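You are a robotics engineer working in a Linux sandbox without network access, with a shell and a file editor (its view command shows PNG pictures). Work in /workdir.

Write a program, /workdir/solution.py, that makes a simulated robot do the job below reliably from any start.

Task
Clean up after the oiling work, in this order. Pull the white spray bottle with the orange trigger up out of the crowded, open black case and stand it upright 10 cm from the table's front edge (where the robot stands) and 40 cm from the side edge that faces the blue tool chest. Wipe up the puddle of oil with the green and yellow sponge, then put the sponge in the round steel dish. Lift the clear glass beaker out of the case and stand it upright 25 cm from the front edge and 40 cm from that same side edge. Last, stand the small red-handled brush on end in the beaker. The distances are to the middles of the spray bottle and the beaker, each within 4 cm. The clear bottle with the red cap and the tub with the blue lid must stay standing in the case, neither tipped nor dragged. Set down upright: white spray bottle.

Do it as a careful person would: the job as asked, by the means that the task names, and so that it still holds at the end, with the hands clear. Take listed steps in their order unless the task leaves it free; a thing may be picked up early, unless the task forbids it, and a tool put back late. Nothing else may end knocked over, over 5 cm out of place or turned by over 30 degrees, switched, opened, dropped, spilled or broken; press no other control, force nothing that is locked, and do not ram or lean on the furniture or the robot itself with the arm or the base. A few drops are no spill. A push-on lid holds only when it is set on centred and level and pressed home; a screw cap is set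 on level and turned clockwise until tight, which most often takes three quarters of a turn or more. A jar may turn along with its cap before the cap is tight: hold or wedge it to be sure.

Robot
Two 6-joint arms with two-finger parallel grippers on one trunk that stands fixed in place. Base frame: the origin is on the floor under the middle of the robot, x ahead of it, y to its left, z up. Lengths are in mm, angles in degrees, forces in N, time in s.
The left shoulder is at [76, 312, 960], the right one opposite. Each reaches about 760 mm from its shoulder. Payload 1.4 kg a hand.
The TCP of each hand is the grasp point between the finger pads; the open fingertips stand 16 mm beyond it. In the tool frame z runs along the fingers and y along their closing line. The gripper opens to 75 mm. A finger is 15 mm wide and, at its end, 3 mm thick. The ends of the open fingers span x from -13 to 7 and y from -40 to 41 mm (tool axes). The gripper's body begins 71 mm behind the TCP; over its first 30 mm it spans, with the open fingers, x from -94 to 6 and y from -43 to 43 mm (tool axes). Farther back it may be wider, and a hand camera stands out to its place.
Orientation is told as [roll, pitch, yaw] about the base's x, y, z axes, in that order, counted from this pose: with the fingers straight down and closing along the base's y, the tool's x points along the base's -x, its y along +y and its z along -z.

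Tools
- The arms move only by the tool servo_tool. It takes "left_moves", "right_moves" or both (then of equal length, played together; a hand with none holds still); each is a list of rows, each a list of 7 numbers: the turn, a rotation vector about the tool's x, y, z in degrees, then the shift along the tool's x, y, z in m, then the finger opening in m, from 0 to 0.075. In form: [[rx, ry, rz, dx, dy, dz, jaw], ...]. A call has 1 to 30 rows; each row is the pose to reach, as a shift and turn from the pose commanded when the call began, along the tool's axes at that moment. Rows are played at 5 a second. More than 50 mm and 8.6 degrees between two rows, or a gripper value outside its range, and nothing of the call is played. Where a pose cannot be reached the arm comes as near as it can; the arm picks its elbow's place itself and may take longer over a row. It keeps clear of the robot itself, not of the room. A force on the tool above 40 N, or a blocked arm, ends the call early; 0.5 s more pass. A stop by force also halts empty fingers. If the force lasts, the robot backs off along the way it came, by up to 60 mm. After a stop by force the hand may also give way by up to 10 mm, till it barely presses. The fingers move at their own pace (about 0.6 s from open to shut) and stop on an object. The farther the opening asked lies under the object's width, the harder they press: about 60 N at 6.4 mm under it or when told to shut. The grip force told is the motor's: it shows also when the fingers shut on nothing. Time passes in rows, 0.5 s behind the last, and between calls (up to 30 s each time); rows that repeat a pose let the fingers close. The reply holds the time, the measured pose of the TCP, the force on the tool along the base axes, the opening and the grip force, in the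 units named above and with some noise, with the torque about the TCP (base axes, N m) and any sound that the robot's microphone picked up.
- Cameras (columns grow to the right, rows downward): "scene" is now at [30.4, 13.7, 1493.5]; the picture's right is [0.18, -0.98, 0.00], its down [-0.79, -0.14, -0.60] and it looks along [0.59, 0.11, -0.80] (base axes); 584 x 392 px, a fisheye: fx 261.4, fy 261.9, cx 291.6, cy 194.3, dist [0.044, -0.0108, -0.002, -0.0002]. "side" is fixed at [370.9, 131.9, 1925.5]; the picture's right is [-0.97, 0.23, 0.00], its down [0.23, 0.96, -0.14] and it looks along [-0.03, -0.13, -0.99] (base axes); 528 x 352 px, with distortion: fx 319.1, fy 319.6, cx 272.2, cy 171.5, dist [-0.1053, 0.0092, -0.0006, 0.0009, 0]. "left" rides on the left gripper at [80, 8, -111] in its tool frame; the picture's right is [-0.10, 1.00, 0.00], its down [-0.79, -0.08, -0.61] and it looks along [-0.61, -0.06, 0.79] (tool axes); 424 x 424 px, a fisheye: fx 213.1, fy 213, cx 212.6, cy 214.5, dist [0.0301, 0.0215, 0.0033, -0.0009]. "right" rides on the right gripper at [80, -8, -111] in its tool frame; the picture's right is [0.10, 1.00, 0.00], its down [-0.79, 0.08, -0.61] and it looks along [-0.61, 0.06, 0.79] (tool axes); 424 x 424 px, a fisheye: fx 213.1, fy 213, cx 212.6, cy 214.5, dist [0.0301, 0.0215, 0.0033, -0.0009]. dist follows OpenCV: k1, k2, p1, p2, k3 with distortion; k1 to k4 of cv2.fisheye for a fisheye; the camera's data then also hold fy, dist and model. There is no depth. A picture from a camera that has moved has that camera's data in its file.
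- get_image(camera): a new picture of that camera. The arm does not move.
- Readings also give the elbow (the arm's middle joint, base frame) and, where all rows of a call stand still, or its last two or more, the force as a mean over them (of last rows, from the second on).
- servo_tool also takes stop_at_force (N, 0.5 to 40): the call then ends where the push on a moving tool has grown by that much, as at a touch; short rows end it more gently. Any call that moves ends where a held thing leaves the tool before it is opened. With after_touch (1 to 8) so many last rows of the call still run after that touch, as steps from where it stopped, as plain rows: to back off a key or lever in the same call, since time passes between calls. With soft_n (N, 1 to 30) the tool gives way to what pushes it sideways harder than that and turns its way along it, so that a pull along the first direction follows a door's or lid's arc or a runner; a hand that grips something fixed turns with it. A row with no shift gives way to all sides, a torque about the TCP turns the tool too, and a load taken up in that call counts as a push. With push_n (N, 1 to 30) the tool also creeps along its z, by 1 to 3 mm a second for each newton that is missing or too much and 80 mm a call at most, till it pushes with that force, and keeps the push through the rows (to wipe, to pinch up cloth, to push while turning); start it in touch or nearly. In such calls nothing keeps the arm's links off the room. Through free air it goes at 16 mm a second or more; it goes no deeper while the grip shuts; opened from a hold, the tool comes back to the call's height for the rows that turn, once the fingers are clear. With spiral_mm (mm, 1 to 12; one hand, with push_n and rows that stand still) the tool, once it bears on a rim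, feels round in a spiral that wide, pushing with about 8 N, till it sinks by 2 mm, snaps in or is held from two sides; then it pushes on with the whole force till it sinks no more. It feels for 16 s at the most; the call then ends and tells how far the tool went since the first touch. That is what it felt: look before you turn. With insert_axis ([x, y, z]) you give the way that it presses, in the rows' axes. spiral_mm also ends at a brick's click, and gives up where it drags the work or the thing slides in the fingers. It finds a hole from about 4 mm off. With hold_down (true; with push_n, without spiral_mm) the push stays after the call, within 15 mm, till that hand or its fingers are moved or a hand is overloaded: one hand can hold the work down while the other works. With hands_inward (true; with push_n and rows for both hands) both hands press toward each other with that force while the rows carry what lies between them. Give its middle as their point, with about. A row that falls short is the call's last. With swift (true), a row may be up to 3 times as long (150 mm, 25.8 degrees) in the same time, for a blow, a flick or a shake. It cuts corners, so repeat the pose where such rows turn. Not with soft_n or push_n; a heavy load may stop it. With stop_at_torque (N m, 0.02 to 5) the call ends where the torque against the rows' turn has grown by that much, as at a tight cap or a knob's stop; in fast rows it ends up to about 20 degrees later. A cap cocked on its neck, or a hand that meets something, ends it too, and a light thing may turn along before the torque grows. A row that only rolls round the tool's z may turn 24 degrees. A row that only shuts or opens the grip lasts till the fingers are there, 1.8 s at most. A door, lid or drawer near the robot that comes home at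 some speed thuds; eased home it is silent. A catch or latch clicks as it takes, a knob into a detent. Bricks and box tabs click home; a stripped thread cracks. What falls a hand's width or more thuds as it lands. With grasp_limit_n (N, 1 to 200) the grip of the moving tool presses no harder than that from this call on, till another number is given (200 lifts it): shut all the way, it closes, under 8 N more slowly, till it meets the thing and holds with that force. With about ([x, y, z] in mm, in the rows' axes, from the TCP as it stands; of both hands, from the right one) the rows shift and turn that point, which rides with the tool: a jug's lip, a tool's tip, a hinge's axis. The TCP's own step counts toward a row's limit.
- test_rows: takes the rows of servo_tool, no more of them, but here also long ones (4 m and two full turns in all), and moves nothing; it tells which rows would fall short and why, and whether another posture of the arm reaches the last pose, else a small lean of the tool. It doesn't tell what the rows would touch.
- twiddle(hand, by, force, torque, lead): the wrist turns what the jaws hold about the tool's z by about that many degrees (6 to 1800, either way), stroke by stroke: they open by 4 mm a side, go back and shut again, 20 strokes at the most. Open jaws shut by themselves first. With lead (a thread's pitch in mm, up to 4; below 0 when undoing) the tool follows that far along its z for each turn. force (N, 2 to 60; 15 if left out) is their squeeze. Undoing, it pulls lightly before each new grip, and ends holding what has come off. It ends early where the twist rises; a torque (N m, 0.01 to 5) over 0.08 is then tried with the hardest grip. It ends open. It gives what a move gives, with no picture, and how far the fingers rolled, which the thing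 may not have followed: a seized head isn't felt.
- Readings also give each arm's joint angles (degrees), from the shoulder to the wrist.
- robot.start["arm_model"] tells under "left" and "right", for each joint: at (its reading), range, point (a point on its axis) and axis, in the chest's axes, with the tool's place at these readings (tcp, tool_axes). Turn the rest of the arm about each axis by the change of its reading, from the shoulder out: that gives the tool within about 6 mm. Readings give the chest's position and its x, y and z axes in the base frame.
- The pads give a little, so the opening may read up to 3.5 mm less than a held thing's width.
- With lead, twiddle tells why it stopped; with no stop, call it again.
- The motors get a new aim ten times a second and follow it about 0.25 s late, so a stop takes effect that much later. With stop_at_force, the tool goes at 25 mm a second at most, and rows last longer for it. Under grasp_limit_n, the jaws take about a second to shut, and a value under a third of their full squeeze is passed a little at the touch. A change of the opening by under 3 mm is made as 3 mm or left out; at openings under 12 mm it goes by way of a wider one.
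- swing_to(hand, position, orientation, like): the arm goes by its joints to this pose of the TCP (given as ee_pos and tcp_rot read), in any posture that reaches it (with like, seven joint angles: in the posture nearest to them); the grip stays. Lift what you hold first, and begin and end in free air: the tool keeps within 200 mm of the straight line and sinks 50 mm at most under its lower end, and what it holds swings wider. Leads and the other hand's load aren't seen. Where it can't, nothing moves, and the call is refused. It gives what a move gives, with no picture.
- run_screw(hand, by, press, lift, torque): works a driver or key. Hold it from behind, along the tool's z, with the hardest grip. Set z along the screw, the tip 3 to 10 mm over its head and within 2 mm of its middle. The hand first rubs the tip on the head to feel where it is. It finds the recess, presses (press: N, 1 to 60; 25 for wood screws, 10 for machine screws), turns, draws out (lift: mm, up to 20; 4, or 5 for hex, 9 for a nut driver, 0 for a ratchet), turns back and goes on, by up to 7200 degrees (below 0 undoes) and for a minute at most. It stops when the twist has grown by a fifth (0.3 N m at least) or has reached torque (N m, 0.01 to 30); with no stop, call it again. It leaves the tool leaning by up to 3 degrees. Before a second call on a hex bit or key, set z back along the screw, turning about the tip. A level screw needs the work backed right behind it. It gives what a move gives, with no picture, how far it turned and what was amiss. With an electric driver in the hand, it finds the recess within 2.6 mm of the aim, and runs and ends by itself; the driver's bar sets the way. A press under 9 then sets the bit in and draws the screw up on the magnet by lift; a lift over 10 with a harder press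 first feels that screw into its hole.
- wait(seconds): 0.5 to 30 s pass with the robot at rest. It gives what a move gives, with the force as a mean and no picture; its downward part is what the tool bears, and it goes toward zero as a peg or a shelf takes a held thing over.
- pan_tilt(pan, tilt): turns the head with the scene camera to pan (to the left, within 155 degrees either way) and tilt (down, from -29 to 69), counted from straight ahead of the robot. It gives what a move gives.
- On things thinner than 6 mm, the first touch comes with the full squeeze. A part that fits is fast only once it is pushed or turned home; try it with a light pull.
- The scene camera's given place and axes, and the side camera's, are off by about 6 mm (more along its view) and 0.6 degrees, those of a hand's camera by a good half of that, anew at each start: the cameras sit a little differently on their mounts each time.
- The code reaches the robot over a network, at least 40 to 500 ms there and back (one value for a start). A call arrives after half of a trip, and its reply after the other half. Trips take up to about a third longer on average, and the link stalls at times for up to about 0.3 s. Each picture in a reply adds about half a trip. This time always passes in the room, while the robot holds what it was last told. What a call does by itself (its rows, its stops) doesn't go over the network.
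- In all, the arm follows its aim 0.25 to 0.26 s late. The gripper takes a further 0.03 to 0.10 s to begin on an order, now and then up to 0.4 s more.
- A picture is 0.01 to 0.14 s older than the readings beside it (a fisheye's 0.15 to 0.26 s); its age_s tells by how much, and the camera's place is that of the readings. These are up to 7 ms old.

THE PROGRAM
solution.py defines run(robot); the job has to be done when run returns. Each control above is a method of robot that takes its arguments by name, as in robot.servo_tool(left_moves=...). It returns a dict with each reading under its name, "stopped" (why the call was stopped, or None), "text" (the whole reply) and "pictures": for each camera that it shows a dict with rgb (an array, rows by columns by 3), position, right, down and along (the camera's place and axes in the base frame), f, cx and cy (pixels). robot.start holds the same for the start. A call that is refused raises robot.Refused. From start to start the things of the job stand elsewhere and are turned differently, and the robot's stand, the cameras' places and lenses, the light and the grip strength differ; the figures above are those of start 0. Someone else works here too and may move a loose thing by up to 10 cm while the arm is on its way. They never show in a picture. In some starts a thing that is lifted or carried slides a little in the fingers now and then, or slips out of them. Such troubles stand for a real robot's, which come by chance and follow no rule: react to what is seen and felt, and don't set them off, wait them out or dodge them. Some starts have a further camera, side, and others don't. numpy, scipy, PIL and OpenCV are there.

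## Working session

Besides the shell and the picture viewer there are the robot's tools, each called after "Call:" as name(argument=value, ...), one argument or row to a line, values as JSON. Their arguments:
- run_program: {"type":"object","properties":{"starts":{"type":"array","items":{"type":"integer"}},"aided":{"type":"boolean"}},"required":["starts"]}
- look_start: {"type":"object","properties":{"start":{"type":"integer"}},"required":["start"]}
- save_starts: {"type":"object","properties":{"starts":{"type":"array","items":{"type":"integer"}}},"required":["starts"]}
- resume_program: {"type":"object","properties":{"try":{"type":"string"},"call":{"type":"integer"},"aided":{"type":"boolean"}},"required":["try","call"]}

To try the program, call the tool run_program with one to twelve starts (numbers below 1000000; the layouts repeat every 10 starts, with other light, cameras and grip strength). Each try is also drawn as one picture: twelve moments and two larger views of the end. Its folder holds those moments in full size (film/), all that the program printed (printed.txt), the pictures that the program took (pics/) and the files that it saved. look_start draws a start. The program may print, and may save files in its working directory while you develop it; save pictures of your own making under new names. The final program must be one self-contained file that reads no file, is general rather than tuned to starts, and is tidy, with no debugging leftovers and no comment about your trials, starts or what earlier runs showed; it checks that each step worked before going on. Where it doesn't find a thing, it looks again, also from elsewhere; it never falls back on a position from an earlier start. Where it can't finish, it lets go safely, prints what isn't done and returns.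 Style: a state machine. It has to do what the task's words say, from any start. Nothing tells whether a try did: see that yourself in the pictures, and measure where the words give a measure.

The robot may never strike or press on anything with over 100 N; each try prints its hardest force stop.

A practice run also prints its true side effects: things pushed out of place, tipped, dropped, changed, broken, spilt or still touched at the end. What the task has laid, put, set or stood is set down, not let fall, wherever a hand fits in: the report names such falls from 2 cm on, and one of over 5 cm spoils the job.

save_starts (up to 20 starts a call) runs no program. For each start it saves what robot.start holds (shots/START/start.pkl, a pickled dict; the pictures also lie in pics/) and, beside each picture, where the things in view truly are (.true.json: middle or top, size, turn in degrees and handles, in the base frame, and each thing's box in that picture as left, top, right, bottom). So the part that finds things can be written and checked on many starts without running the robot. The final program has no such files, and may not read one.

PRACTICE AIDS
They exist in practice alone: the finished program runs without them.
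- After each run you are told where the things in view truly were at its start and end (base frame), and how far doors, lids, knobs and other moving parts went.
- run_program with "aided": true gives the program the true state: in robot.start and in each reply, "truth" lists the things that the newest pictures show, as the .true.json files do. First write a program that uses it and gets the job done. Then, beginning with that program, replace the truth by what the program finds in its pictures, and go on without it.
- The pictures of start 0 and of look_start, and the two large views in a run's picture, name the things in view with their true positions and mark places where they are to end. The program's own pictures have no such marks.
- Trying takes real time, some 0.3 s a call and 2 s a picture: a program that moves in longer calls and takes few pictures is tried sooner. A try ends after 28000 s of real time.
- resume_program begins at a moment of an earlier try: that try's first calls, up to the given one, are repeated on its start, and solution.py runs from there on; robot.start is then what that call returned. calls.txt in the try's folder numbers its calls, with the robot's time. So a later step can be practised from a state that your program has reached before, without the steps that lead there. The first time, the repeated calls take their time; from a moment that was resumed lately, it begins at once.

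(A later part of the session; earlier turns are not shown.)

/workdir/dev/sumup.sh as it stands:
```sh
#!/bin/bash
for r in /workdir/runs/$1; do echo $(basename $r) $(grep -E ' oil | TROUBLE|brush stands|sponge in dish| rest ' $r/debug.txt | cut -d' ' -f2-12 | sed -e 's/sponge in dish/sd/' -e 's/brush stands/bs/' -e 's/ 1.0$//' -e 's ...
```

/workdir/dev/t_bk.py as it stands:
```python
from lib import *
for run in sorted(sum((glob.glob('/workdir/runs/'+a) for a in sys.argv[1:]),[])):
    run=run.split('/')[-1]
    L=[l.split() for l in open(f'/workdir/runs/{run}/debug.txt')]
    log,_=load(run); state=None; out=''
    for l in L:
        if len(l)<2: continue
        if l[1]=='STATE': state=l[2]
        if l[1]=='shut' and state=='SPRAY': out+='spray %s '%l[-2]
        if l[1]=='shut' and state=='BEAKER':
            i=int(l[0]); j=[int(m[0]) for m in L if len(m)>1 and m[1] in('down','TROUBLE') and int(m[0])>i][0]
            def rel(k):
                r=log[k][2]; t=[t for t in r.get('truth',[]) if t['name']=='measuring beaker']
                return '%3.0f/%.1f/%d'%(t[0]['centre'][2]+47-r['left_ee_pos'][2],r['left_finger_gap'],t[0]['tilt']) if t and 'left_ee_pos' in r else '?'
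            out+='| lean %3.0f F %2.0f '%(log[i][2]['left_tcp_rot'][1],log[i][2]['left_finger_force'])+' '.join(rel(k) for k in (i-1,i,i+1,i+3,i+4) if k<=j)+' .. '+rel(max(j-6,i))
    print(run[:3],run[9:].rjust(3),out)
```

Call:
run_program(
  starts=[140,141,142,143,144,145,147,148,149,166,150,151],
  aided=true,
)

```text
start 140: the program ran to its end; ended at 381 s after 239 calls; force stops 0; side effects: none; picture: runs/026_start140/film.png
truly, at the start (base frame, mm): degreaser bottle middle [400.0, 293.0, 855.0], turned -90.0 degrees; table front top [450.0, 584.0, 740.0], turned -90.0 degrees; white spirit bottle middle [476.0, 355.0, 864.0], turned -90.0 degrees; grease tub middle [403.0, 388.0, 766.0], turned -90.0 degrees; sponge middle [415.0, -268.0, 756.0]; parts dish middle [664.0, -245.0, 761.0], turned -85.0 degrees; measuring beaker middle [476.0, 242.0, 790.0], turned -90.0 degrees; grease brush middle [535.0, -56.0, 746.0], turned 101.0 degrees; degreaser bottle trigger middle [400.0, 324.0, 923.0], turned to -0.0 degrees (shut 0.0, open 20.0); lid middle [476.0, 355.0, 978.0], turned -90.0 degrees; zip case middle [440.0, 310.0, 754.0], turned 0.0 degrees; grease lid middle [403.0, 388.0, 788.0], turned -90.0 degrees; zip slider middle [343.0, 415.0, 765.0], slid to 197.0 (shut 0.0, open 197.0)
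truly, at the end (base frame, mm): degreaser bottle middle [401.0, 97.0, 852.0], turned -135.0 degrees; table front top [450.0, 584.0, 740.0], turned -90.0 degrees; white spirit bottle middle [476.0, 355.0, 864.0], turned -90.0 degrees; grease tub middle [403.0, 388.0, 766.0], turned -90.0 degrees; sponge middle [667.0, -246.0, 770.0]; parts dish middle [664.0, -245.0, 761.0], turned -85.0 degrees; measuring beaker middle [557.0, 95.0, 787.0], turned -165.0 degrees; grease brush middle [562.0, 95.0, 827.0], turned 88.0 degrees; lid middle [476.0, 355.0, 978.0], turned -90.0 degrees; grease lid middle [403.0, 388.0, 788.0], turned -90.0 degrees
truly, parts that move: degreaser bottle trigger turns from 0 (shut) to 20 (open) degrees: -0 at the start, -0 to -0 on the way, -0 at the end; zip slider slides from 0 (shut) to 197 (open) mm: 197 at the start, 197 to 197 on the way, 197 at the end; case lid turns from 0 (shut) to 170 (open) degrees: 170 at the start, 170 to 170 on the way, 170 at the end; cut-off lever turns from 0 (shut) to 26 (open) degrees: -0 at the start, -0 to -0 on the way, -0 at the end; parts scale tare button slides from 0 (shut) to 2 (open) mm: -0 at the start, -0 to -0 on the way, -0 at the end

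start 141: the program ran to its end; ended at 458 s after 271 calls; force stops 0; side effects: none; picture: runs/026_start141/film.png
truly, at the start (base frame, mm): degreaser bottle middle [350.0, 243.0, 855.0], turned -90.0 degrees; table front top [400.0, 534.0, 740.0], turned -90.0 degrees; white spirit bottle middle [427.0, 305.0, 864.0], turned -90.0 degrees; grease tub middle [353.0, 338.0, 766.0], turned -90.0 degrees; sponge middle [406.0, -257.0, 756.0]; parts dish middle [640.0, -282.0, 761.0], turned -103.0 degrees; measuring beaker middle [426.0, 192.0, 790.0], turned -90.0 degrees; grease brush middle [506.0, -118.0, 746.0], turned 7.0 degrees; lid middle [427.0, 305.0, 978.0], turned -90.0 degrees; degreaser bottle trigger middle [350.0, 274.0, 923.0], turned to -0.0 degrees (shut 0.0, open 20.0); zip slider middle [293.0, 365.0, 765.0], slid to 197.0 (shut 0.0, open 197.0); grease lid middle [353.0, 338.0, 788.0], turned -90.0 degrees; zip case middle [390.0, 260.0, 754.0], turned 0.0 degrees; case lid middle [572.0, 260.0, 774.0], turned to 170.0 degrees (shut 0.0, open 170.0)
truly, at the end (base frame, mm): degreaser bottle middle [347.0, 44.0, 852.0], turned -91.0 degrees; table front top [400.0, 534.0, 740.0], turned -90.0 degrees; white spirit bottle middle [427.0, 305.0, 864.0], turned -90.0 degrees; grease tub middle [353.0, 338.0, 766.0], turned -90.0 degrees; sponge middle [643.0, -285.0, 770.0]; parts dish middle [640.0, -282.0, 761.0], turned -103.0 degrees; measuring beaker middle [501.0, 39.0, 787.0], turned -119.0 degrees; grease brush middle [502.0, 36.0, 827.0], turned 105.0 degrees; lid middle [427.0, 305.0, 978.0], turned -90.0 degrees; grease lid middle [353.0, 338.0, 788.0], turned -90.0 degrees
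truly, parts that move: degreaser bottle trigger turns from 0 (shut) to 20 (open) degrees: -0 at the start, -0 to -0 on the way, -0 at the end; zip slider slides from 0 (shut) to 197 (open) mm: 197 at the start, 197 to 197 on the way, 197 at the end; case lid turns from 0 (shut) to 170 (open) degrees: 170 at the start, 170 to 170 on the way, 170 at the end; cut-off lever turns from 0 (shut) to 26 (open) degrees: -0 at the start, -0 to -0 on the way, -0 at the end; parts scale tare button slides from 0 (shut) to 2 (open) mm: -0 at the start, -0 to -0 on the way, -0 at the end

start 142: the program ran to its end; ended at 468 s after 303 calls; force stops 0; side effects: none; picture: runs/026_start142/film.png
truly, at the start (base frame, mm): degreaser bottle middle [350.0, 243.0, 855.0], turned -90.0 degrees; table front top [400.0, 534.0, 740.0], turned -90.0 degrees; white spirit bottle middle [427.0, 305.0, 864.0], turned -90.0 degrees; grease tub middle [353.0, 338.0, 766.0], turned -90.0 degrees; sponge middle [335.0, -306.0, 756.0]; parts dish middle [546.0, -290.0, 761.0], turned -79.0 degrees; measuring beaker middle [426.0, 192.0, 790.0], turned -90.0 degrees; grease brush middle [516.0, -104.0, 746.0], turned -26.0 degrees; degreaser bottle trigger middle [350.0, 274.0, 923.0], turned to -0.0 degrees (shut 0.0, open 20.0); lid middle [427.0, 305.0, 978.0], turned -90.0 degrees; grease lid middle [353.0, 338.0, 788.0], turned -90.0 degrees; zip slider middle [293.0, 365.0, 765.0], slid to 197.0 (shut 0.0, open 197.0); zip case middle [390.0, 260.0, 754.0], turned 0.0 degrees; case lid middle [572.0, 260.0, 774.0], turned to 170.0 degrees (shut 0.0, open 170.0)
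truly, at the end (base frame, mm): degreaser bottle middle [346.0, 48.0, 852.0], turned -89.0 degrees; table front top [400.0, 534.0, 740.0], turned -90.0 degrees; white spirit bottle middle [427.0, 305.0, 864.0], turned -90.0 degrees; grease tub middle [353.0, 338.0, 766.0], turned -90.0 degrees; sponge middle [546.0, -289.0, 770.0]; parts dish middle [546.0, -290.0, 761.0], turned -79.0 degrees; measuring beaker middle [506.0, 38.0, 787.0], turned -150.0 degrees; grease brush middle [502.0, 36.0, 827.0], turned 89.0 degrees; lid middle [427.0, 305.0, 978.0], turned -90.0 degrees; grease lid middle [353.0, 338.0, 788.0], turned -90.0 degrees
truly, parts that move: degreaser bottle trigger turns from 0 (shut) to 20 (open) degrees: -0 at the start, -0 to -0 on the way, -0 at the end; zip slider slides from 0 (shut) to 197 (open) mm: 197 at the start, 197 to 197 on the way, 197 at the end; case lid turns from 0 (shut) to 170 (open) degrees: 170 at the start, 170 to 170 on the way, 170 at the end; cut-off lever turns from 0 (shut) to 26 (open) degrees: -0 at the start, -0 to -0 on the way, -0 at the end; parts scale tare button slides from 0 (shut) to 2 (open) mm: -0 at the start, -0 to -0 on the way, -0 at the end

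start 143: the program ran to its end; ended at 576 s after 306 calls; force stops 0; side effects: none; picture: runs/026_start143/film.png
truly, at the start (base frame, mm): degreaser bottle middle [350.0, 243.0, 855.0], turned -90.0 degrees; table front top [400.0, 534.0, 740.0], turned -90.0 degrees; white spirit bottle middle [427.0, 305.0, 864.0], turned -90.0 degrees; grease tub middle [353.0, 338.0, 766.0], turned -90.0 degrees; sponge middle [362.0, -302.0, 756.0]; parts dish middle [554.0, -263.0, 761.0], turned 174.0 degrees; measuring beaker middle [434.0, 215.0, 790.0], turned 176.0 degrees; grease brush middle [507.0, -74.0, 746.0], turned 158.0 degrees; lid middle [427.0, 305.0, 978.0], turned -90.0 degrees; degreaser bottle trigger middle [350.0, 274.0, 923.0], turned to -0.0 degrees (shut 0.0, open 20.0); zip slider middle [293.0, 365.0, 765.0], slid to 197.0 (shut 0.0, open 197.0); grease lid middle [353.0, 338.0, 788.0], turned -90.0 degrees; zip case middle [390.0, 260.0, 754.0], turned 0.0 degrees; case lid middle [572.0, 260.0, 774.0], turned to 170.0 degrees (shut 0.0, open 170.0)
truly, at the end (base frame, mm): degreaser bottle middle [348.0, 51.0, 852.0], turned -74.0 degrees; table front top [400.0, 534.0, 740.0], turned -90.0 degrees; white spirit bottle middle [427.0, 305.0, 864.0], turned -90.0 degrees; grease tub middle [353.0, 338.0, 766.0], turned -90.0 degrees; sponge middle [559.0, -263.0, 770.0]; parts dish middle [554.0, -263.0, 761.0], turned 174.0 degrees; measuring beaker middle [500.0, 41.0, 787.0], turned 110.0 degrees; grease brush middle [504.0, 43.0, 827.0], turned 90.0 degrees; lid middle [427.0, 305.0, 978.0], turned -90.0 degrees; grease lid middle [353.0, 338.0, 788.0], turned -90.0 degrees
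truly, parts that move: degreaser bottle trigger turns from 0 (shut) to 20 (open) degrees: -0 at the start, -0 to -0 on the way, -0 at the end; zip slider slides from 0 (shut) to 197 (open) mm: 197 at the start, 197 to 197 on the way, 197 at the end; case lid turns from 0 (shut) to 170 (open) degrees: 170 at the start, 170 to 170 on the way, 170 at the end; cut-off lever turns from 0 (shut) to 26 (open) degrees: -0 at the start, -0 to -0 on the way, -0 at the end; parts scale tare button slides from 0 (shut) to 2 (open) mm: -0 at the start, -0 to -0 on the way, -0 at the end

start 144: the program ran to its end; ended at 496 s after 312 calls; force stops 0; side effects: none; picture: runs/026_start144/film.png
truly, at the start (base frame, mm): degreaser bottle middle [400.0, 243.0, 855.0], turned -90.0 degrees; table front top [450.0, 534.0, 740.0], turned -90.0 degrees; white spirit bottle middle [477.0, 305.0, 864.0], turned -90.0 degrees; grease tub middle [403.0, 338.0, 766.0], turned -90.0 degrees; sponge middle [349.0, -253.0, 756.0]; parts dish middle [620.0, -199.0, 761.0], turned -162.0 degrees; measuring beaker middle [476.0, 192.0, 790.0], turned -90.0 degrees; grease brush middle [557.0, -68.0, 746.0], turned 4.0 degrees; degreaser bottle trigger middle [400.0, 274.0, 923.0], turned to -0.0 degrees (shut 0.0, open 20.0); lid middle [477.0, 305.0, 978.0], turned -90.0 degrees; zip slider middle [343.0, 365.0, 765.0], slid to 197.0 (shut 0.0, open 197.0); grease lid middle [403.0, 338.0, 788.0], turned -90.0 degrees; zip case middle [440.0, 260.0, 754.0], turned 0.0 degrees
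truly, at the end (base frame, mm): degreaser bottle middle [399.0, 49.0, 852.0], turned -75.0 degrees; table front top [450.0, 534.0, 740.0], turned -90.0 degrees; white spirit bottle middle [477.0, 305.0, 864.0], turned -90.0 degrees; grease tub middle [403.0, 338.0, 766.0], turned -90.0 degrees; sponge middle [623.0, -200.0, 770.0]; parts dish middle [620.0, -199.0, 761.0], turned -162.0 degrees; measuring beaker middle [556.0, 44.0, 787.0], turned -120.0 degrees; grease brush middle [558.0, 46.0, 827.0], turned 76.0 degrees; lid middle [477.0, 305.0, 978.0], turned -90.0 degrees; grease lid middle [403.0, 338.0, 788.0], turned -90.0 degrees
truly, parts that move: degreaser bottle trigger turns from 0 (shut) to 20 (open) degrees: -0 at the start, -0 to -0 on the way, -0 at the end; zip slider slides from 0 (shut) to 197 (open) mm: 197 at the start, 197 to 197 on the way, 197 at the end; case lid turns from 0 (shut) to 170 (open) degrees: 170 at the start, 170 to 170 on the way, 170 at the end; cut-off lever turns from 0 (shut) to 26 (open) degrees: -0 at the start, -0 to -0 on the way, -0 at the end; parts scale tare button slides from 0 (shut) to 2 (open) mm: -0 at the start, -0 to -0 on the way, -0 at the end

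start 145: the program ran to its end; ended at 494 s after 286 calls; force stops 0; side effects: none; picture: runs/026_start145/film.png
truly, at the start (base frame, mm): degreaser bottle middle [400.0, 243.0, 855.0], turned -90.0 degrees; table front top [450.0, 534.0, 740.0], turned -90.0 degrees; white spirit bottle middle [477.0, 305.0, 864.0], turned -90.0 degrees; grease tub middle [403.0, 338.0, 766.0], turned -90.0 degrees; sponge middle [470.0, -262.0, 756.0]; parts dish middle [612.0, -302.0, 761.0], turned 180.0 degrees; measuring beaker middle [476.0, 192.0, 790.0], turned -90.0 degrees; grease brush middle [542.0, -54.0, 746.0], turned 9.0 degrees; degreaser bottle trigger middle [400.0, 274.0, 923.0], turned to -0.0 degrees (shut 0.0, open 20.0); lid middle [477.0, 305.0, 978.0], turned -90.0 degrees; grease lid middle [403.0, 338.0, 788.0], turned -90.0 degrees; zip slider middle [343.0, 365.0, 765.0], slid to 197.0 (shut 0.0, open 197.0); zip case middle [440.0, 260.0, 754.0], turned 0.0 degrees; case lid middle [622.0, 260.0, 774.0], turned to 170.0 degrees (shut 0.0, open 170.0)
truly, at the end (base frame, mm): degreaser bottle middle [397.0, 47.0, 852.0], turned -92.0 degrees; table front top [450.0, 534.0, 740.0], turned -90.0 degrees; white spirit bottle middle [477.0, 305.0, 864.0], turned -90.0 degrees; grease tub middle [403.0, 338.0, 766.0], turned -90.0 degrees; sponge middle [616.0, -308.0, 770.0]; parts dish middle [612.0, -302.0, 761.0], turned 180.0 degrees; measuring beaker middle [548.0, 40.0, 787.0], turned -114.0 degrees; grease brush middle [551.0, 38.0, 827.0], turned 60.0 degrees; lid middle [477.0, 305.0, 978.0], turned -90.0 degrees; grease lid middle [403.0, 338.0, 788.0], turned -90.0 degrees
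truly, parts that move: degreaser bottle trigger turns from 0 (shut) to 20 (open) degrees: -0 at the start, -0 to -0 on the way, -0 at the end; zip slider slides from 0 (shut) to 197 (open) mm: 197 at the start, 197 to 197 on the way, 197 at the end; case lid turns from 0 (shut) to 170 (open) degrees: 170 at the start, 170 to 170 on the way, 170 at the end; cut-off lever turns from 0 (shut) to 26 (open) degrees: -0 at the start, -0 to -0 on the way, -0 at the end; parts scale tare button slides from 0 (shut) to 2 (open) mm: -0 at the start, -0 to -0 on the way, -0 at the end

start 147: the program ran to its end; ended at 647 s after 337 calls; force stops 0; side effects: none; picture: runs/026_start147/film.png
truly, at the start (base frame, mm): degreaser bottle middle [450.0, 243.0, 855.0], turned -90.0 degrees; table front top [500.0, 534.0, 740.0], turned -90.0 degrees; white spirit bottle middle [527.0, 305.0, 864.0], turned -90.0 degrees; grease tub middle [453.0, 338.0, 766.0], turned -90.0 degrees; sponge middle [484.0, -319.0, 756.0]; parts dish middle [654.0, -268.0, 761.0], turned 106.0 degrees; measuring beaker middle [526.0, 192.0, 790.0], turned -90.0 degrees; grease brush middle [596.0, -112.0, 746.0], turned -157.0 degrees; degreaser bottle trigger middle [450.0, 274.0, 923.0], turned to -0.0 degrees (shut 0.0, open 20.0); lid middle [527.0, 305.0, 978.0], turned -90.0 degrees; zip slider middle [393.0, 365.0, 765.0], slid to 197.0 (shut 0.0, open 197.0); grease lid middle [453.0, 338.0, 788.0], turned -90.0 degrees; zip case middle [490.0, 260.0, 754.0], turned 0.0 degrees
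truly, at the end (base frame, mm): degreaser bottle middle [447.0, 40.0, 852.0], turned -74.0 degrees; table front top [500.0, 534.0, 740.0], turned -90.0 degrees; white spirit bottle middle [527.0, 305.0, 864.0], turned -90.0 degrees; grease tub middle [453.0, 338.0, 766.0], turned -90.0 degrees; sponge middle [661.0, -270.0, 770.0]; parts dish middle [654.0, -268.0, 761.0], turned 106.0 degrees; measuring beaker middle [599.0, 37.0, 787.0], turned -101.0 degrees; grease brush middle [606.0, 53.0, 818.0], turned -121.0 degrees; lid middle [527.0, 305.0, 978.0], turned -90.0 degrees
truly, parts that move: degreaser bottle trigger turns from 0 (shut) to 20 (open) degrees: -0 at the start, -0 to -0 on the way, -0 at the end; zip slider slides from 0 (shut) to 197 (open) mm: 197 at the start, 197 to 197 on the way, 197 at the end; case lid turns from 0 (shut) to 170 (open) degrees: 170 at the start, 170 to 170 on the way, 170 at the end; cut-off lever turns from 0 (shut) to 26 (open) degrees: -0 at the start, -0 to -0 on the way, -0 at the end; parts scale tare button slides from 0 (shut) to 2 (open) mm: -0 at the start, -0 to -0 on the way, -0 at the end
Trying to stand the brush in the beaker: a move of the right arm was stopped: stopped in row 3 (right hand): the held thing left the tool; the commanded pose is now the measured one.

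start 148: the program ran to its end; ended at 560 s after 296 calls; force stops 0; side effects: none; picture: runs/026_start148/film.png
truly, at the start (base frame, mm): degreaser bottle middle [400.0, 243.0, 855.0], turned -90.0 degrees; table front top [450.0, 534.0, 740.0], turned -90.0 degrees; white spirit bottle middle [477.0, 305.0, 864.0], turned -90.0 degrees; grease tub middle [403.0, 338.0, 766.0], turned -90.0 degrees; sponge middle [339.0, -263.0, 756.0]; parts dish middle [702.0, -284.0, 761.0], turned -176.0 degrees; measuring beaker middle [476.0, 192.0, 790.0], turned -90.0 degrees; grease brush middle [549.0, -159.0, 746.0], turned -96.0 degrees; degreaser bottle trigger middle [400.0, 274.0, 923.0], turned to -0.0 degrees (shut 0.0, open 20.0); lid middle [477.0, 305.0, 978.0], turned -90.0 degrees; grease lid middle [403.0, 338.0, 788.0], turned -90.0 degrees; zip slider middle [343.0, 365.0, 765.0], slid to 197.0 (shut 0.0, open 197.0); zip case middle [440.0, 260.0, 754.0], turned 0.0 degrees; case lid middle [622.0, 260.0, 774.0], turned to 170.0 degrees (shut 0.0, open 170.0)
truly, at the end (base frame, mm): degreaser bottle middle [401.0, 44.0, 852.0], turned -89.0 degrees; table front top [450.0, 534.0, 740.0], turned -90.0 degrees; white spirit bottle middle [477.0, 305.0, 864.0], turned -90.0 degrees; grease tub middle [403.0, 338.0, 766.0], turned -90.0 degrees; sponge middle [705.0, -285.0, 770.0]; parts dish middle [702.0, -284.0, 761.0], turned -176.0 degrees; measuring beaker middle [557.0, 43.0, 787.0], turned -149.0 degrees; grease brush middle [560.0, 44.0, 827.0], turned 91.0 degrees; lid middle [477.0, 305.0, 978.0], turned -90.0 degrees; grease lid middle [403.0, 338.0, 788.0], turned -90.0 degrees
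truly, parts that move: degreaser bottle trigger turns from 0 (shut) to 20 (open) degrees: -0 at the start, -0 to -0 on the way, -0 at the end; zip slider slides from 0 (shut) to 197 (open) mm: 197 at the start, 197 to 197 on the way, 197 at the end; case lid turns from 0 (shut) to 170 (open) degrees: 170 at the start, 170 to 170 on the way, 170 at the end; cut-off lever turns from 0 (shut) to 26 (open) degrees: -0 at the start, -0 to -0 on the way, -0 at the end; parts scale tare button slides from 0 (shut) to 2 (open) mm: -0 at the start, -0 to -0 on the way, -0 at the end

start 149: the program ran to its end; ended at 537 s after 329 calls; force stops 0; side effects: none; picture: runs/026_start149/film.png
truly, at the start (base frame, mm): degreaser bottle middle [350.0, 293.0, 855.0], turned -90.0 degrees; table front top [400.0, 584.0, 740.0], turned -90.0 degrees; white spirit bottle middle [426.0, 355.0, 864.0], turned -90.0 degrees; grease tub middle [353.0, 388.0, 766.0], turned -90.0 degrees; sponge middle [413.0, -269.0, 756.0]; parts dish middle [553.0, -175.0, 761.0], turned 91.0 degrees; measuring beaker middle [426.0, 242.0, 790.0], turned -90.0 degrees; grease brush middle [494.0, -35.0, 746.0], turned 160.0 degrees; degreaser bottle trigger middle [350.0, 324.0, 923.0], turned to -0.0 degrees (shut 0.0, open 20.0); lid middle [426.0, 355.0, 978.0], turned -90.0 degrees; zip case middle [390.0, 310.0, 754.0], turned 0.0 degrees; grease lid middle [353.0, 388.0, 788.0], turned -90.0 degrees; zip slider middle [293.0, 415.0, 765.0], slid to 197.0 (shut 0.0, open 197.0); cut-off lever middle [720.0, -81.0, 750.0], turned to -0.0 degrees (shut 0.0, open 26.0); cut-off brake middle [668.0, -8.0, 756.0], turned -90.0 degrees
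truly, at the end (base frame, mm): degreaser bottle middle [347.0, 98.0, 852.0], turned -90.0 degrees; table front top [400.0, 584.0, 740.0], turned -90.0 degrees; white spirit bottle middle [426.0, 355.0, 864.0], turned -90.0 degrees; grease tub middle [353.0, 388.0, 766.0], turned -90.0 degrees; sponge middle [556.0, -177.0, 770.0]; parts dish middle [553.0, -175.0, 761.0], turned 91.0 degrees; measuring beaker middle [495.0, 87.0, 787.0], turned -134.0 degrees; grease brush middle [503.0, 83.0, 827.0], turned 61.0 degrees; lid middle [426.0, 355.0, 978.0], turned -90.0 degrees; grease lid middle [353.0, 388.0, 788.0], turned -90.0 degrees
truly, parts that move: degreaser bottle trigger turns from 0 (shut) to 20 (open) degrees: -0 at the start, -0 to -0 on the way, -0 at the end; zip slider slides from 0 (shut) to 197 (open) mm: 197 at the start, 197 to 197 on the way, 197 at the end; cut-off lever turns from 0 (shut) to 26 (open) degrees: -0 at the start, -0 to -0 on the way, -0 at the end; case lid turns from 0 (shut) to 170 (open) degrees: 170 at the start, 170 to 170 on the way, 170 at the end
Trying to stand the spray bottle at its place: a move of the left arm was stopped: stopped in row 3 (left hand): the held thing left the tool; the commanded pose is now the measured one.

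start 166: the program ran to its end; ended at 616 s after 397 calls; force stops 0; side effects: none; picture: runs/026_start166/film.png
truly, at the start (base frame, mm): degreaser bottle middle [400.0, 193.0, 855.0], turned -90.0 degrees; table front top [450.0, 484.0, 740.0], turned -90.0 degrees; white spirit bottle middle [477.0, 255.0, 864.0], turned -90.0 degrees; grease tub middle [403.0, 288.0, 766.0], turned -90.0 degrees; sponge middle [440.0, -303.0, 756.0]; parts dish middle [735.0, -331.0, 761.0], turned -2.0 degrees; measuring beaker middle [487.0, 117.0, 790.0], turned 86.0 degrees; grease brush middle [545.0, -140.0, 746.0], turned -16.0 degrees; degreaser bottle trigger middle [400.0, 224.0, 923.0], turned to -0.0 degrees (shut 0.0, open 20.0); lid middle [477.0, 255.0, 978.0], turned -90.0 degrees; grease lid middle [403.0, 288.0, 788.0], turned -90.0 degrees; zip slider middle [343.0, 315.0, 765.0], slid to 197.0 (shut 0.0, open 197.0); zip case middle [440.0, 210.0, 754.0], turned 0.0 degrees; case lid middle [622.0, 210.0, 774.0], turned to 170.0 degrees (shut 0.0, open 170.0)
truly, at the end (base frame, mm): degreaser bottle middle [392.0, -5.0, 852.0], turned -75.0 degrees; table front top [450.0, 484.0, 740.0], turned -90.0 degrees; white spirit bottle middle [477.0, 255.0, 864.0], turned -90.0 degrees; grease tub middle [403.0, 288.0, 766.0], turned -90.0 degrees; sponge middle [730.0, -330.0, 770.0]; parts dish middle [735.0, -331.0, 761.0], turned -2.0 degrees; measuring beaker middle [548.0, -16.0, 787.0], turned 87.0 degrees; grease brush middle [553.0, -17.0, 827.0], turned 76.0 degrees; lid middle [477.0, 255.0, 978.0], turned -90.0 degrees
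truly, parts that move: degreaser bottle trigger turns from 0 (shut) to 20 (open) degrees: -0 at the start, -0 to -0 on the way, -0 at the end; zip slider slides from 0 (shut) to 197 (open) mm: 197 at the start, 197 to 197 on the way, 197 at the end; case lid turns from 0 (shut) to 170 (open) degrees: 170 at the start, 170 to 170 on the way, 170 at the end; cut-off lever turns from 0 (shut) to 26 (open) degrees: -0 at the start, -0 to -0 on the way, -0 at the end
Trying to put the sponge in the dish: a move of the right arm was stopped: stopped in row 1 (right hand): the held thing left the tool; the commanded pose is now the measured one.

start 150: the program ran to its end; ended at 403 s after 257 calls; force stops 0; side effects: none; picture: runs/026_start150/film.png
truly, at the start (base frame, mm): degreaser bottle middle [400.0, 293.0, 855.0], turned -90.0 degrees; table front top [450.0, 584.0, 740.0], turned -90.0 degrees; white spirit bottle middle [476.0, 355.0, 864.0], turned -90.0 degrees; grease tub middle [403.0, 388.0, 766.0], turned -90.0 degrees; sponge middle [415.0, -268.0, 756.0]; parts dish middle [664.0, -245.0, 761.0], turned -85.0 degrees; measuring beaker middle [476.0, 242.0, 790.0], turned -90.0 degrees; grease brush middle [535.0, -56.0, 746.0], turned 101.0 degrees; degreaser bottle trigger middle [400.0, 324.0, 923.0], turned to -0.0 degrees (shut 0.0, open 20.0); lid middle [476.0, 355.0, 978.0], turned -90.0 degrees; zip case middle [440.0, 310.0, 754.0], turned 0.0 degrees; grease lid middle [403.0, 388.0, 788.0], turned -90.0 degrees; zip slider middle [343.0, 415.0, 765.0], slid to 197.0 (shut 0.0, open 197.0)
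truly, at the end (base frame, mm): degreaser bottle middle [396.0, 94.0, 852.0], turned -76.0 degrees; table front top [450.0, 584.0, 740.0], turned -90.0 degrees; white spirit bottle middle [476.0, 355.0, 864.0], turned -90.0 degrees; grease tub middle [403.0, 388.0, 766.0], turned -90.0 degrees; sponge middle [667.0, -247.0, 770.0]; parts dish middle [664.0, -245.0, 761.0], turned -85.0 degrees; measuring beaker middle [554.0, 87.0, 787.0], turned -104.0 degrees; grease brush middle [558.0, 86.0, 827.0], turned 91.0 degrees; lid middle [476.0, 355.0, 978.0], turned -90.0 degrees; grease lid middle [403.0, 388.0, 788.0], turned -90.0 degrees
truly, parts that move: degreaser bottle trigger turns from 0 (shut) to 20 (open) degrees: -0 at the start, -0 to -0 on the way, -0 at the end; zip slider slides from 0 (shut) to 197 (open) mm: 197 at the start, 197 to 197 on the way, 197 at the end; case lid turns from 0 (shut) to 170 (open) degrees: 170 at the start, 170 to 170 on the way, 170 at the end; cut-off lever turns from 0 (shut) to 26 (open) degrees: -0 at the start, -0 to -0 on the way, -0 at the end

start 151: the program ran to its end; ended at 430 s after 262 calls; force stops 0; side effects: none; picture: runs/026_start151/film.png
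truly, at the start (base frame, mm): degreaser bottle middle [350.0, 243.0, 855.0], turned -90.0 degrees; table front top [400.0, 534.0, 740.0], turned -90.0 degrees; white spirit bottle middle [427.0, 305.0, 864.0], turned -90.0 degrees; grease tub middle [353.0, 338.0, 766.0], turned -90.0 degrees; sponge middle [406.0, -257.0, 756.0]; parts dish middle [640.0, -282.0, 761.0], turned -103.0 degrees; measuring beaker middle [426.0, 192.0, 790.0], turned -90.0 degrees; grease brush middle [506.0, -118.0, 746.0], turned 7.0 degrees; degreaser bottle trigger middle [350.0, 274.0, 923.0], turned to -0.0 degrees (shut 0.0, open 20.0); lid middle [427.0, 305.0, 978.0], turned -90.0 degrees; zip case middle [390.0, 260.0, 754.0], turned 0.0 degrees; grease lid middle [353.0, 338.0, 788.0], turned -90.0 degrees; zip slider middle [293.0, 365.0, 765.0], slid to 197.0 (shut 0.0, open 197.0); case lid middle [572.0, 260.0, 774.0], turned to 170.0 degrees (shut 0.0, open 170.0)
truly, at the end (base frame, mm): degreaser bottle middle [349.0, 42.0, 852.0], turned -90.0 degrees; table front top [400.0, 534.0, 740.0], turned -90.0 degrees; white spirit bottle middle [427.0, 305.0, 864.0], turned -90.0 degrees; grease tub middle [353.0, 338.0, 766.0], turned -90.0 degrees; sponge middle [645.0, -284.0, 770.0]; parts dish middle [640.0, -282.0, 761.0], turned -103.0 degrees; measuring beaker middle [501.0, 36.0, 787.0], turned -106.0 degrees; grease brush middle [507.0, 19.0, 818.0], turned 111.0 degrees; lid middle [427.0, 305.0, 978.0], turned -90.0 degrees; grease lid middle [353.0, 338.0, 788.0], turned -90.0 degrees
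truly, parts that move: degreaser bottle trigger turns from 0 (shut) to 20 (open) degrees: -0 at the start, -0 to -0 on the way, -0 at the end; zip slider slides from 0 (shut) to 197 (open) mm: 197 at the start, 197 to 197 on the way, 197 at the end; case lid turns from 0 (shut) to 170 (open) degrees: 170 at the start, 170 to 170 on the way, 170 at the end; cut-off lever turns from 0 (shut) to 26 (open) degrees: -0 at the start, -0 to -0 on the way, -0 at the end
```

```bash
cd /workdir; export OMP_NUM_THREADS=1 OPENBLAS_NUM_THREADS=1; dev/sumup.sh '026_*'; python3 dev/t_bk.py '026_*'; for r in runs/026_*; do [ -s $r/printed.txt ] && echo "$r: $(cat $r/printed.txt | cut -c1-110)"; done; cat dev/tr.py
```

```text
026_start140 oil 0;sd 0.65;bs 28;sd 0.61;oil 0;
026_start141 oil 0;sd 0.67;bs 106;sd 0.65;oil 0;
026_start142 oil 0;sd 0.61;rest;bs 43;sd 0.69;oil 0;
026_start143 oil 0;sd 0.69;rest;bs 88;sd 0.65;oil 0;
026_start144 oil 0;sd 0.67;rest;bs 49;sd 0.64;oil 0;
026_start145 oil 0;sd 0.69;rest;bs 49;sd 0.65;oil 0;
026_start147 oil 0;sd 0.7;rest;TROUBLE a move of the right arm was stopped: stopped in;bs 22;sd 0.68;oil 0;
026_start148 oil 0;sd 0.57;rest;bs 95;sd 0.65;oil 0;
026_start149 TROUBLE a move of the left arm was stopped: stopped in;oil 0;sd 0.72;rest;bs 59;sd 0.68;oil 0;
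026_start150 oil 0;sd 0.62;bs 44;sd 0.63;oil 0;
026_start151 oil 0;sd 0.69;bs 213;sd 0.67;oil 0;
026_start166 oil 0;rest;TROUBLE a move of the right arm was stopped: stopped in;sd 0.0;sd 0.55;rest;bs 64;sd 0.64;oil 0;
026 140 spray 23.8 | lean -21 F 60  14/35.8/0  18/5.8/3  18/5.8/4  18/5.8/4  16/5.8/3 ..  18/5.8/4
026 141 spray 23.8 | lean -16 F 50  21/35.8/0  25/6.0/4  24/6.0/4  24/6.0/4  23/6.0/4 ..  24/6.0/4
026 142 spray 23.7 | lean -21 F 58  17/35.7/0  20/6.1/4  19/6.1/5  19/6.1/4  18/6.1/4 ..  19/6.1/4
026 143 spray 23.8 | lean   0 F 56  18/36.0/0  18/9.1/3  17/9.1/4  17/9.1/3  16/8.8/4 ..  16/8.8/4
026 144 spray 23.8 | lean -22 F 59  13/35.9/0  17/6.2/4  16/6.2/4  16/6.2/4  14/6.2/4 ..  16/6.2/5
026 145 spray 24.0 | lean -29 F 59  20/35.8/0  22/6.8/2  22/6.5/2  21/6.5/2  20/6.5/3 ..  20/6.5/2
026 147 spray 23.8 | lean -30 F 50  18/35.8/0  20/5.7/3  19/5.7/2  19/5.7/3  18/5.7/5 ..  18/5.7/3
026 148 spray 23.8 | lean -19 F 52  17/35.8/0  22/6.2/4  21/6.2/5  21/6.0/4  21/6.0/6 ..  20/6.0/4
026 149 spray 23.9 spray 23.9 | lean  -6 F 58  23/35.6/0  25/6.8/2  24/6.8/2  24/6.8/2  26/6.8/6 ..  26/6.8/5
026 150 spray 23.8 | lean -21 F 60  15/35.8/0  18/5.6/3  16/5.6/2  18/5.5/4  18/5.5/6 ..  17/5.5/5
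026 151 spray 23.8 | lean -17 F 50  22/35.6/0  25/5.9/3  23/5.9/3  25/5.9/4  24/5.9/3 ..  24/5.9/4
026 166 spray 23.8 | lean -29 F 52  21/35.8/0  23/6.2/2  22/6.2/2  22/6.2/2  21/6.2/3 ..  21/6.2/2
runs/026_start147: Trying to stand the brush in the beaker: a move of the right arm was stopped: stopped in row 3 (right hand): t
runs/026_start149: Trying to stand the spray bottle at its place: a move of the left arm was stopped: stopped in row 3 (left hand
runs/026_start166: Trying to put the sponge in the dish: a move of the right arm was stopped: stopped in row 1 (right hand): the 
from lib import *
run,a,b,arm,name=sys.argv[1],int(sys.argv[2]),int(sys.argv[3]),sys.argv[4],sys.argv[5]
log,notes=load(run)
for i in range(a,min(b+1,len(log))):
    n,k,r=log[i]
    if n!='servo_tool': continue
    t=[t for t in r.get('truth') or [] if t['name']==name]; t=t[0] if t else {}
    I=lambda v: np.round(v).astype(int).tolist()
    print(i,round(r['t']),[len(v) for kk,v in k.items() if 'moves' in kk][0],I(r[arm+'_ee_pos']),I(r[arm+'_tcp_rot']),'F',I(r[arm+'_ft_force']),'gap',r[arm+'_finger_gap'],round(r[arm+'_finger_force']),'|',t and I(t['centre']),t.get('yaw'),t.get('tilt'),t.get('foot_top_z',t.get('top_z')),(r.get('stopped') or '')[:20],r.get('sound',''))
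```

```bash
cd /workdir; export OMP_NUM_THREADS=1 OPENBLAS_NUM_THREADS=1; grep -v -E ' way | look |   at' runs/026_start149/debug.txt | sed -n '16,44p' | cut -c1-130; n=$(grep TROUBLE runs/026_start149/debug.txt | cut -d' ' -f1); python3 dev/tr.py 026_start149 $((n-6)) $((n+5)) left 'degreaser bottle'; echo; n=$(grep TROUBLE runs/026_start166/debug.txt | cut -d' ' -f1); python3 dev/tr.py 026_start166 $((n-6)) $((n+4)) right sponge
```

```text
13 sight tub 0.72 [366.9 386.2] 0.0 err [2.1 7.5 0. ]
13 sight beaker 0.52 [441.4 237.4] 0.0 err [ 3.5  2.7 -0. ]
13 STATE SPRAY 28
16 sight spray bottle 0.93 [362.4 284.7] 86.0 err [ 0.6  7.5 -3.7]
16 grip spray bottle 0.47 0.78 [  1.   -0.   -0.2   3.9  -0.   -1.    0.   -0.   -0.2   0.   -1.  208.8]
18 sight spray bottle 0.95 [362.9 285. ] 91.0 err [1.1 7.8 1.1]
21 sight spray bottle 0.93 [361.1 281.5] 90.0 err [-0.7  4.3 -0.4]
28 settled [ 0.2 -0.2 -0.3  0.3 -0.8 -0.5] [2.2 0.3 1.8]
29 shut [ 0.2 -0.4 -0.1  0.9 -0.9 -0.7] [ 0.3  0.2 -0.6] 23.9 58.2
32 TROUBLE a move of the left arm was stopped: stopped in row 3 (left hand): the held thing left the tool; the commanded pose is n
32 STATE RECOVER 60
37 STATE SPRAY 68
39 sight spray bottle 0.95 [351.3 282.9] 85.0 err [ 0.6  6.7 -4.3]
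43 sight spray bottle 0.9 [350.5 282.5] 85.0 err [-0.2  6.3 -4.3]
43 grip spray bottle 0.41 0.72 [  1.   -0.   -0.2   3.9  -0.   -1.    0.   -0.   -0.2   0.   -1.  208.8]
45 sight spray bottle 0.94 [350.5 284.8] 87.0 err [-0.2  8.6 -1.7]
48 sight spray bottle 0.92 [349.8 279.5] 87.0 err [-0.9  3.3 -2. ]
55 settled [ 0.2  0.1  0.1 -1.3 -0.2 -1.5] [-1.3  1.4 -0.8]
56 shut [ 0.1 -0.2  0.2  0.4 -0.2 -1.4] [-0.5 -0.3  0.7] 23.9 57.6
59 goal spray bottle 0.29
74 down 9.9 [-0.1 -0.2  0.1  0.2  0.6 -1.5] [ 1.1 -1.1  2.6]
81 sight spray bottle 0.94 [359.3  84.7] 88.0 err [ 0.5  2.5 -1.5]
81 STATE WIPE 135
85 sight sponge 1.0 [ 427.4 -280. ] 57.0 err [ 2.5 -1.7  0. ]
85 grip sponge 0.2 0.45 [-0.9  0.   0.3 -3.8  0.   1.   0.   0.  -0.3  0.  -0.9 27.1]
87 sight sponge 1.0 [ 428.1 -280. ] 57.0 err [ 3.2 -1.7  0. ]
90 sight sponge 0.95 [ 426.3 -279.3] 57.0 err [ 1.4 -1.   0. ]
90 straddle [0. 0.]
106 settled [-0.   0.  -0.1 -0.8  0.4  0.3] [-2.9  0.   1.7]
26 52 3 [350, 284, 958] [-6, -12, -92] F [1, 0, 2] gap 53.9 0 | [350, 293, 855] -90.0 0 [743.0, 968.0]  
27 53 3 [350, 283, 943] [-5, -11, -92] F [4, -2, 2] gap 53.9 0 | [350, 293, 855] -90.0 0 [743.0, 968.0]  
28 54 2 [350, 283, 943] [-5, -11, -92] F [2, 0, 2] gap 53.9 0 | [350, 293, 855] -90.0 0 [743.0, 968.0]  
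29 56 5 [350, 283, 943] [-5, -11, -92] F [0, 0, -1] gap 23.9 58 | [350, 293, 855] -91.0 0 [743.0, 968.0]  
30 57 3 [343, 284, 949] [-7, -11, -92] F [-5, 2, -9] gap 23.9 58 | [339, 294, 860] -91.0 2 [747.0, 974.0]  
31 59 5 [353, 282, 974] [-5, -12, -92] F [-1, 1, -4] gap 23.6 58 | [348, 291, 856] -91.0 2 [743.0, 969.0]  
32 60 3 [353, 283, 992] [-4, -12, -92] F [0, -1, -2] gap 0.0 44 | [340, 292, 856] -91.0 0 [743.0, 968.0] stopped in row 3 (le 
33 62 5 [353, 282, 992] [-4, -12, -92] F [0, 0, 0] gap 54.2 0 | [339, 292, 855] -91.0 0 [743.0, 968.0]  
34 64 4 [353, 283, 1003] [-2, -12, -92] F [-3, 0, -3] gap 54.2 0 | [339, 292, 855] -91.0 0 [743.0, 968.0]  
35 65 4 [354, 282, 1022] [2, -12, -93] F [-1, 0, -2] gap 54.2 0 | [339, 292, 855] -91.0 0 [743.0, 968.0]  
36 67 4 [353, 283, 1037] [5, -11, -94] F [0, 0, -1] gap 54.2 0 | [339, 292, 855] -91.0 0 [743.0, 968.0]  
37 68 4 [355, 283, 1051] [8, -11, -94] F [1, 0, -2] gap 54.2 0 | [339, 292, 855] -91.0 0 [743.0, 968.0]  

178 275 2 [427, -239, 776] [1, -29, -2] F [3, 1, -1] gap 75.0 0 | [455, -233, 756] None None 772.0  
179 276 2 [427, -238, 775] [2, -29, -2] F [-3, -1, 1] gap 75.0 0 | [455, -233, 756] None None 772.0  
180 277 2 [425, -238, 770] [1, -29, -2] F [-2, 0, 1] gap 75.0 0 | [455, -233, 756] None None 772.0  
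181 282 5 [428, -238, 771] [0, -29, -2] F [0, -1, 3] gap 30.2 8 | [457, -236, 757] None None 775.0  
182 283 3 [426, -238, 779] [0, -28, -2] F [1, 0, -1] gap 27.0 7 | [455, -235, 760] None None 780.0  
183 285 4 [426, -237, 798] [0, -28, -2] F [3, 0, -4] gap 19.5 5 | [455, -239, 770] None None 796.0  
184 286 4 [427, -237, 800] [0, -29, -2] F [0, 0, -2] gap 5.0 0 | [460, -256, 756] None None 772.0 stopped in row 1 (ri 
185 288 5 [427, -237, 800] [0, -29, -2] F [0, -1, 0] gap 74.8 0 | [460, -256, 756] None None 772.0  
186 289 3 [423, -238, 809] [0, -28, -2] F [1, 0, -2] gap 74.8 0 | [460, -256, 756] None None 772.0  
187 290 4 [428, -238, 828] [0, -29, -2] F [0, 1, 0] gap 74.8 0 | [460, -256, 756] None None 772.0  
188 292 3 [430, -237, 842] [1, -29, -2] F [-1, 0, -2] gap 74.8 0 | [460, -256, 756] None None 772.0  
```

```bash
cd /workdir; cat dev/t_reach.py; echo ----; cat dev/t_layouts.py; echo ----; cat dev/t_far.py; echo ----; cat dev/replay.py
```

```text
from replay import *
import re
def brush_grips(xs,rolls,leans):
    out=[]
    for x in xs:
        for yaw,s in ((0,1),(180,-1)):
            for roll in rolls:
                for lean in leans:
                    out.append(shift(x,0,7)@turn(roll,0,0)@turn(0,0,yaw)@tool_pose(np.array([0,0,11+abs(lean)/13+abs(roll)*.25]),0,lean)@shift(4,0,0))
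    return np.array(out)
L5=range(-50,51,10)
sets={'roll10 h':brush_grips([-54],[-10,0,10],L5),'roll10 hf':brush_grips([-54,25],[-10,0,10],L5),'roll18 h':brush_grips([-54,-24],[-18,-9,0,9,18],L5),'roll18 h+f':np.concatenate([brush_grips([-54],[-18,-9,0,9,18],L5),brush_grips([25],[-9,0,9],L5)])}
for run in sys.argv[1:]:
    L=open(f'/workdir/runs/{run}/debug.txt').read(); at=int(re.search(r'(\d+) STATE BRUSH',L).group(1))
    m,log=replay(run,at+2); job=m.job; b=job.bench.things[BRUSH]; rng=np.random.default_rng(0)
    job.link.readings=[r for n,k,r in log[:at+3] if 'left_ee_pos' in r][-1]
    for name,gen in (('moved',lambda: (b.place+rng.uniform(50,100)*np.array([np.cos(a:=rng.uniform(0,6.3)),np.sin(a)]),yaw_of(b.pose)+rng.normal()*8)),
                     ('slipped',lambda: (b.place+rng.uniform(0,.7)*(job.bench.things[BEAKER].place-b.place)+rng.normal(size=2)*30,yaw_of(b.pose)+rng.normal()*40))):
        poses=[]
        while len(poses)<60:
            pl,yw=gen(); P=on_table(*pl,yw)
            if min(t.distance(transform(P,BRUSH.hull)).min() for k,t in job.bench.things.items() if k is not BRUSH)>10: poses.append(P)
        poses=np.array(poses); res={}
        for sn,G in sets.items():
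            ok=[]
            for arm in job.arms:
                plr=job.planner(arm,(BRUSH,),jaw=55 if 'roll' not in sn else 50,load=None); tools=poses[:,None]@G
                ok.append(np.isfinite(plr.rate(tools)+plr.rate(raised(tools,28))).any(1))
            res[sn]=f'{ok[1].mean():.2f}/{(ok[0]|ok[1]).mean():.2f}'
        print(run,name,b.place,round(yaw_of(b.pose)),res,flush=True)
----
from lib import *
for s in range(10):
    d,T=shot(s); c=true_corner(T)
    out=[]
    for n in ['degreaser bottle','measuring beaker','white spirit bottle','grease lid','sponge','grease brush','parts dish']:
        st=true_state(n,T[n]); out.append('%s(%d,%d,%d)'%(n.split()[-1][:4],st[0],st[1],wrap(st[2])))
    print(s,c,*out, d['left_ee_pos'], d['right_ee_pos'])
print(json.dumps(T,indent=0).replace('\n',' ')[:6000])
----
from replay import *
m,log=replay('020_start116',147)
job=m.job; arm=job.right; b=job.bench; h=HANDLING[SPONGE]
print(arm.calibration.state)
for x,y in ((700,-311),(720,-311),(743,-311),(760,-311),(780,-311),(800,-311),(820,-311),(740,-150),(760,-150),(780,-150)):
    b.things[DISH]=Thing(DISH,on_table(x,y))
    c=np.array([job.rate_goals(arm,SPONGE,g)[1].min() for g in h.grips[:28]])
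    print(x,y,c[6:14].round(1),c[20:28].round(1))
----
from lib import *
class Halt(BaseException): pass
class Fake:
    class Refused(Exception): pass
    def __init__(s,log,upto): s.log=log; s.i=0; s.start=log[0][2]; s.upto=upto
    def __getattr__(s,n):
        def g(**k):
            s.i+=1
            if s.i>s.upto: raise Halt
            assert s.log[s.i][0]==n,(s.i,n,s.log[s.i][0])
            return s.log[s.i][2]
        return g
def replay(run,upto):
    log,notes=load(run); m=Machine(Fake(log,upto))
    try: m.run()
    except Halt: pass
    return m,log
```

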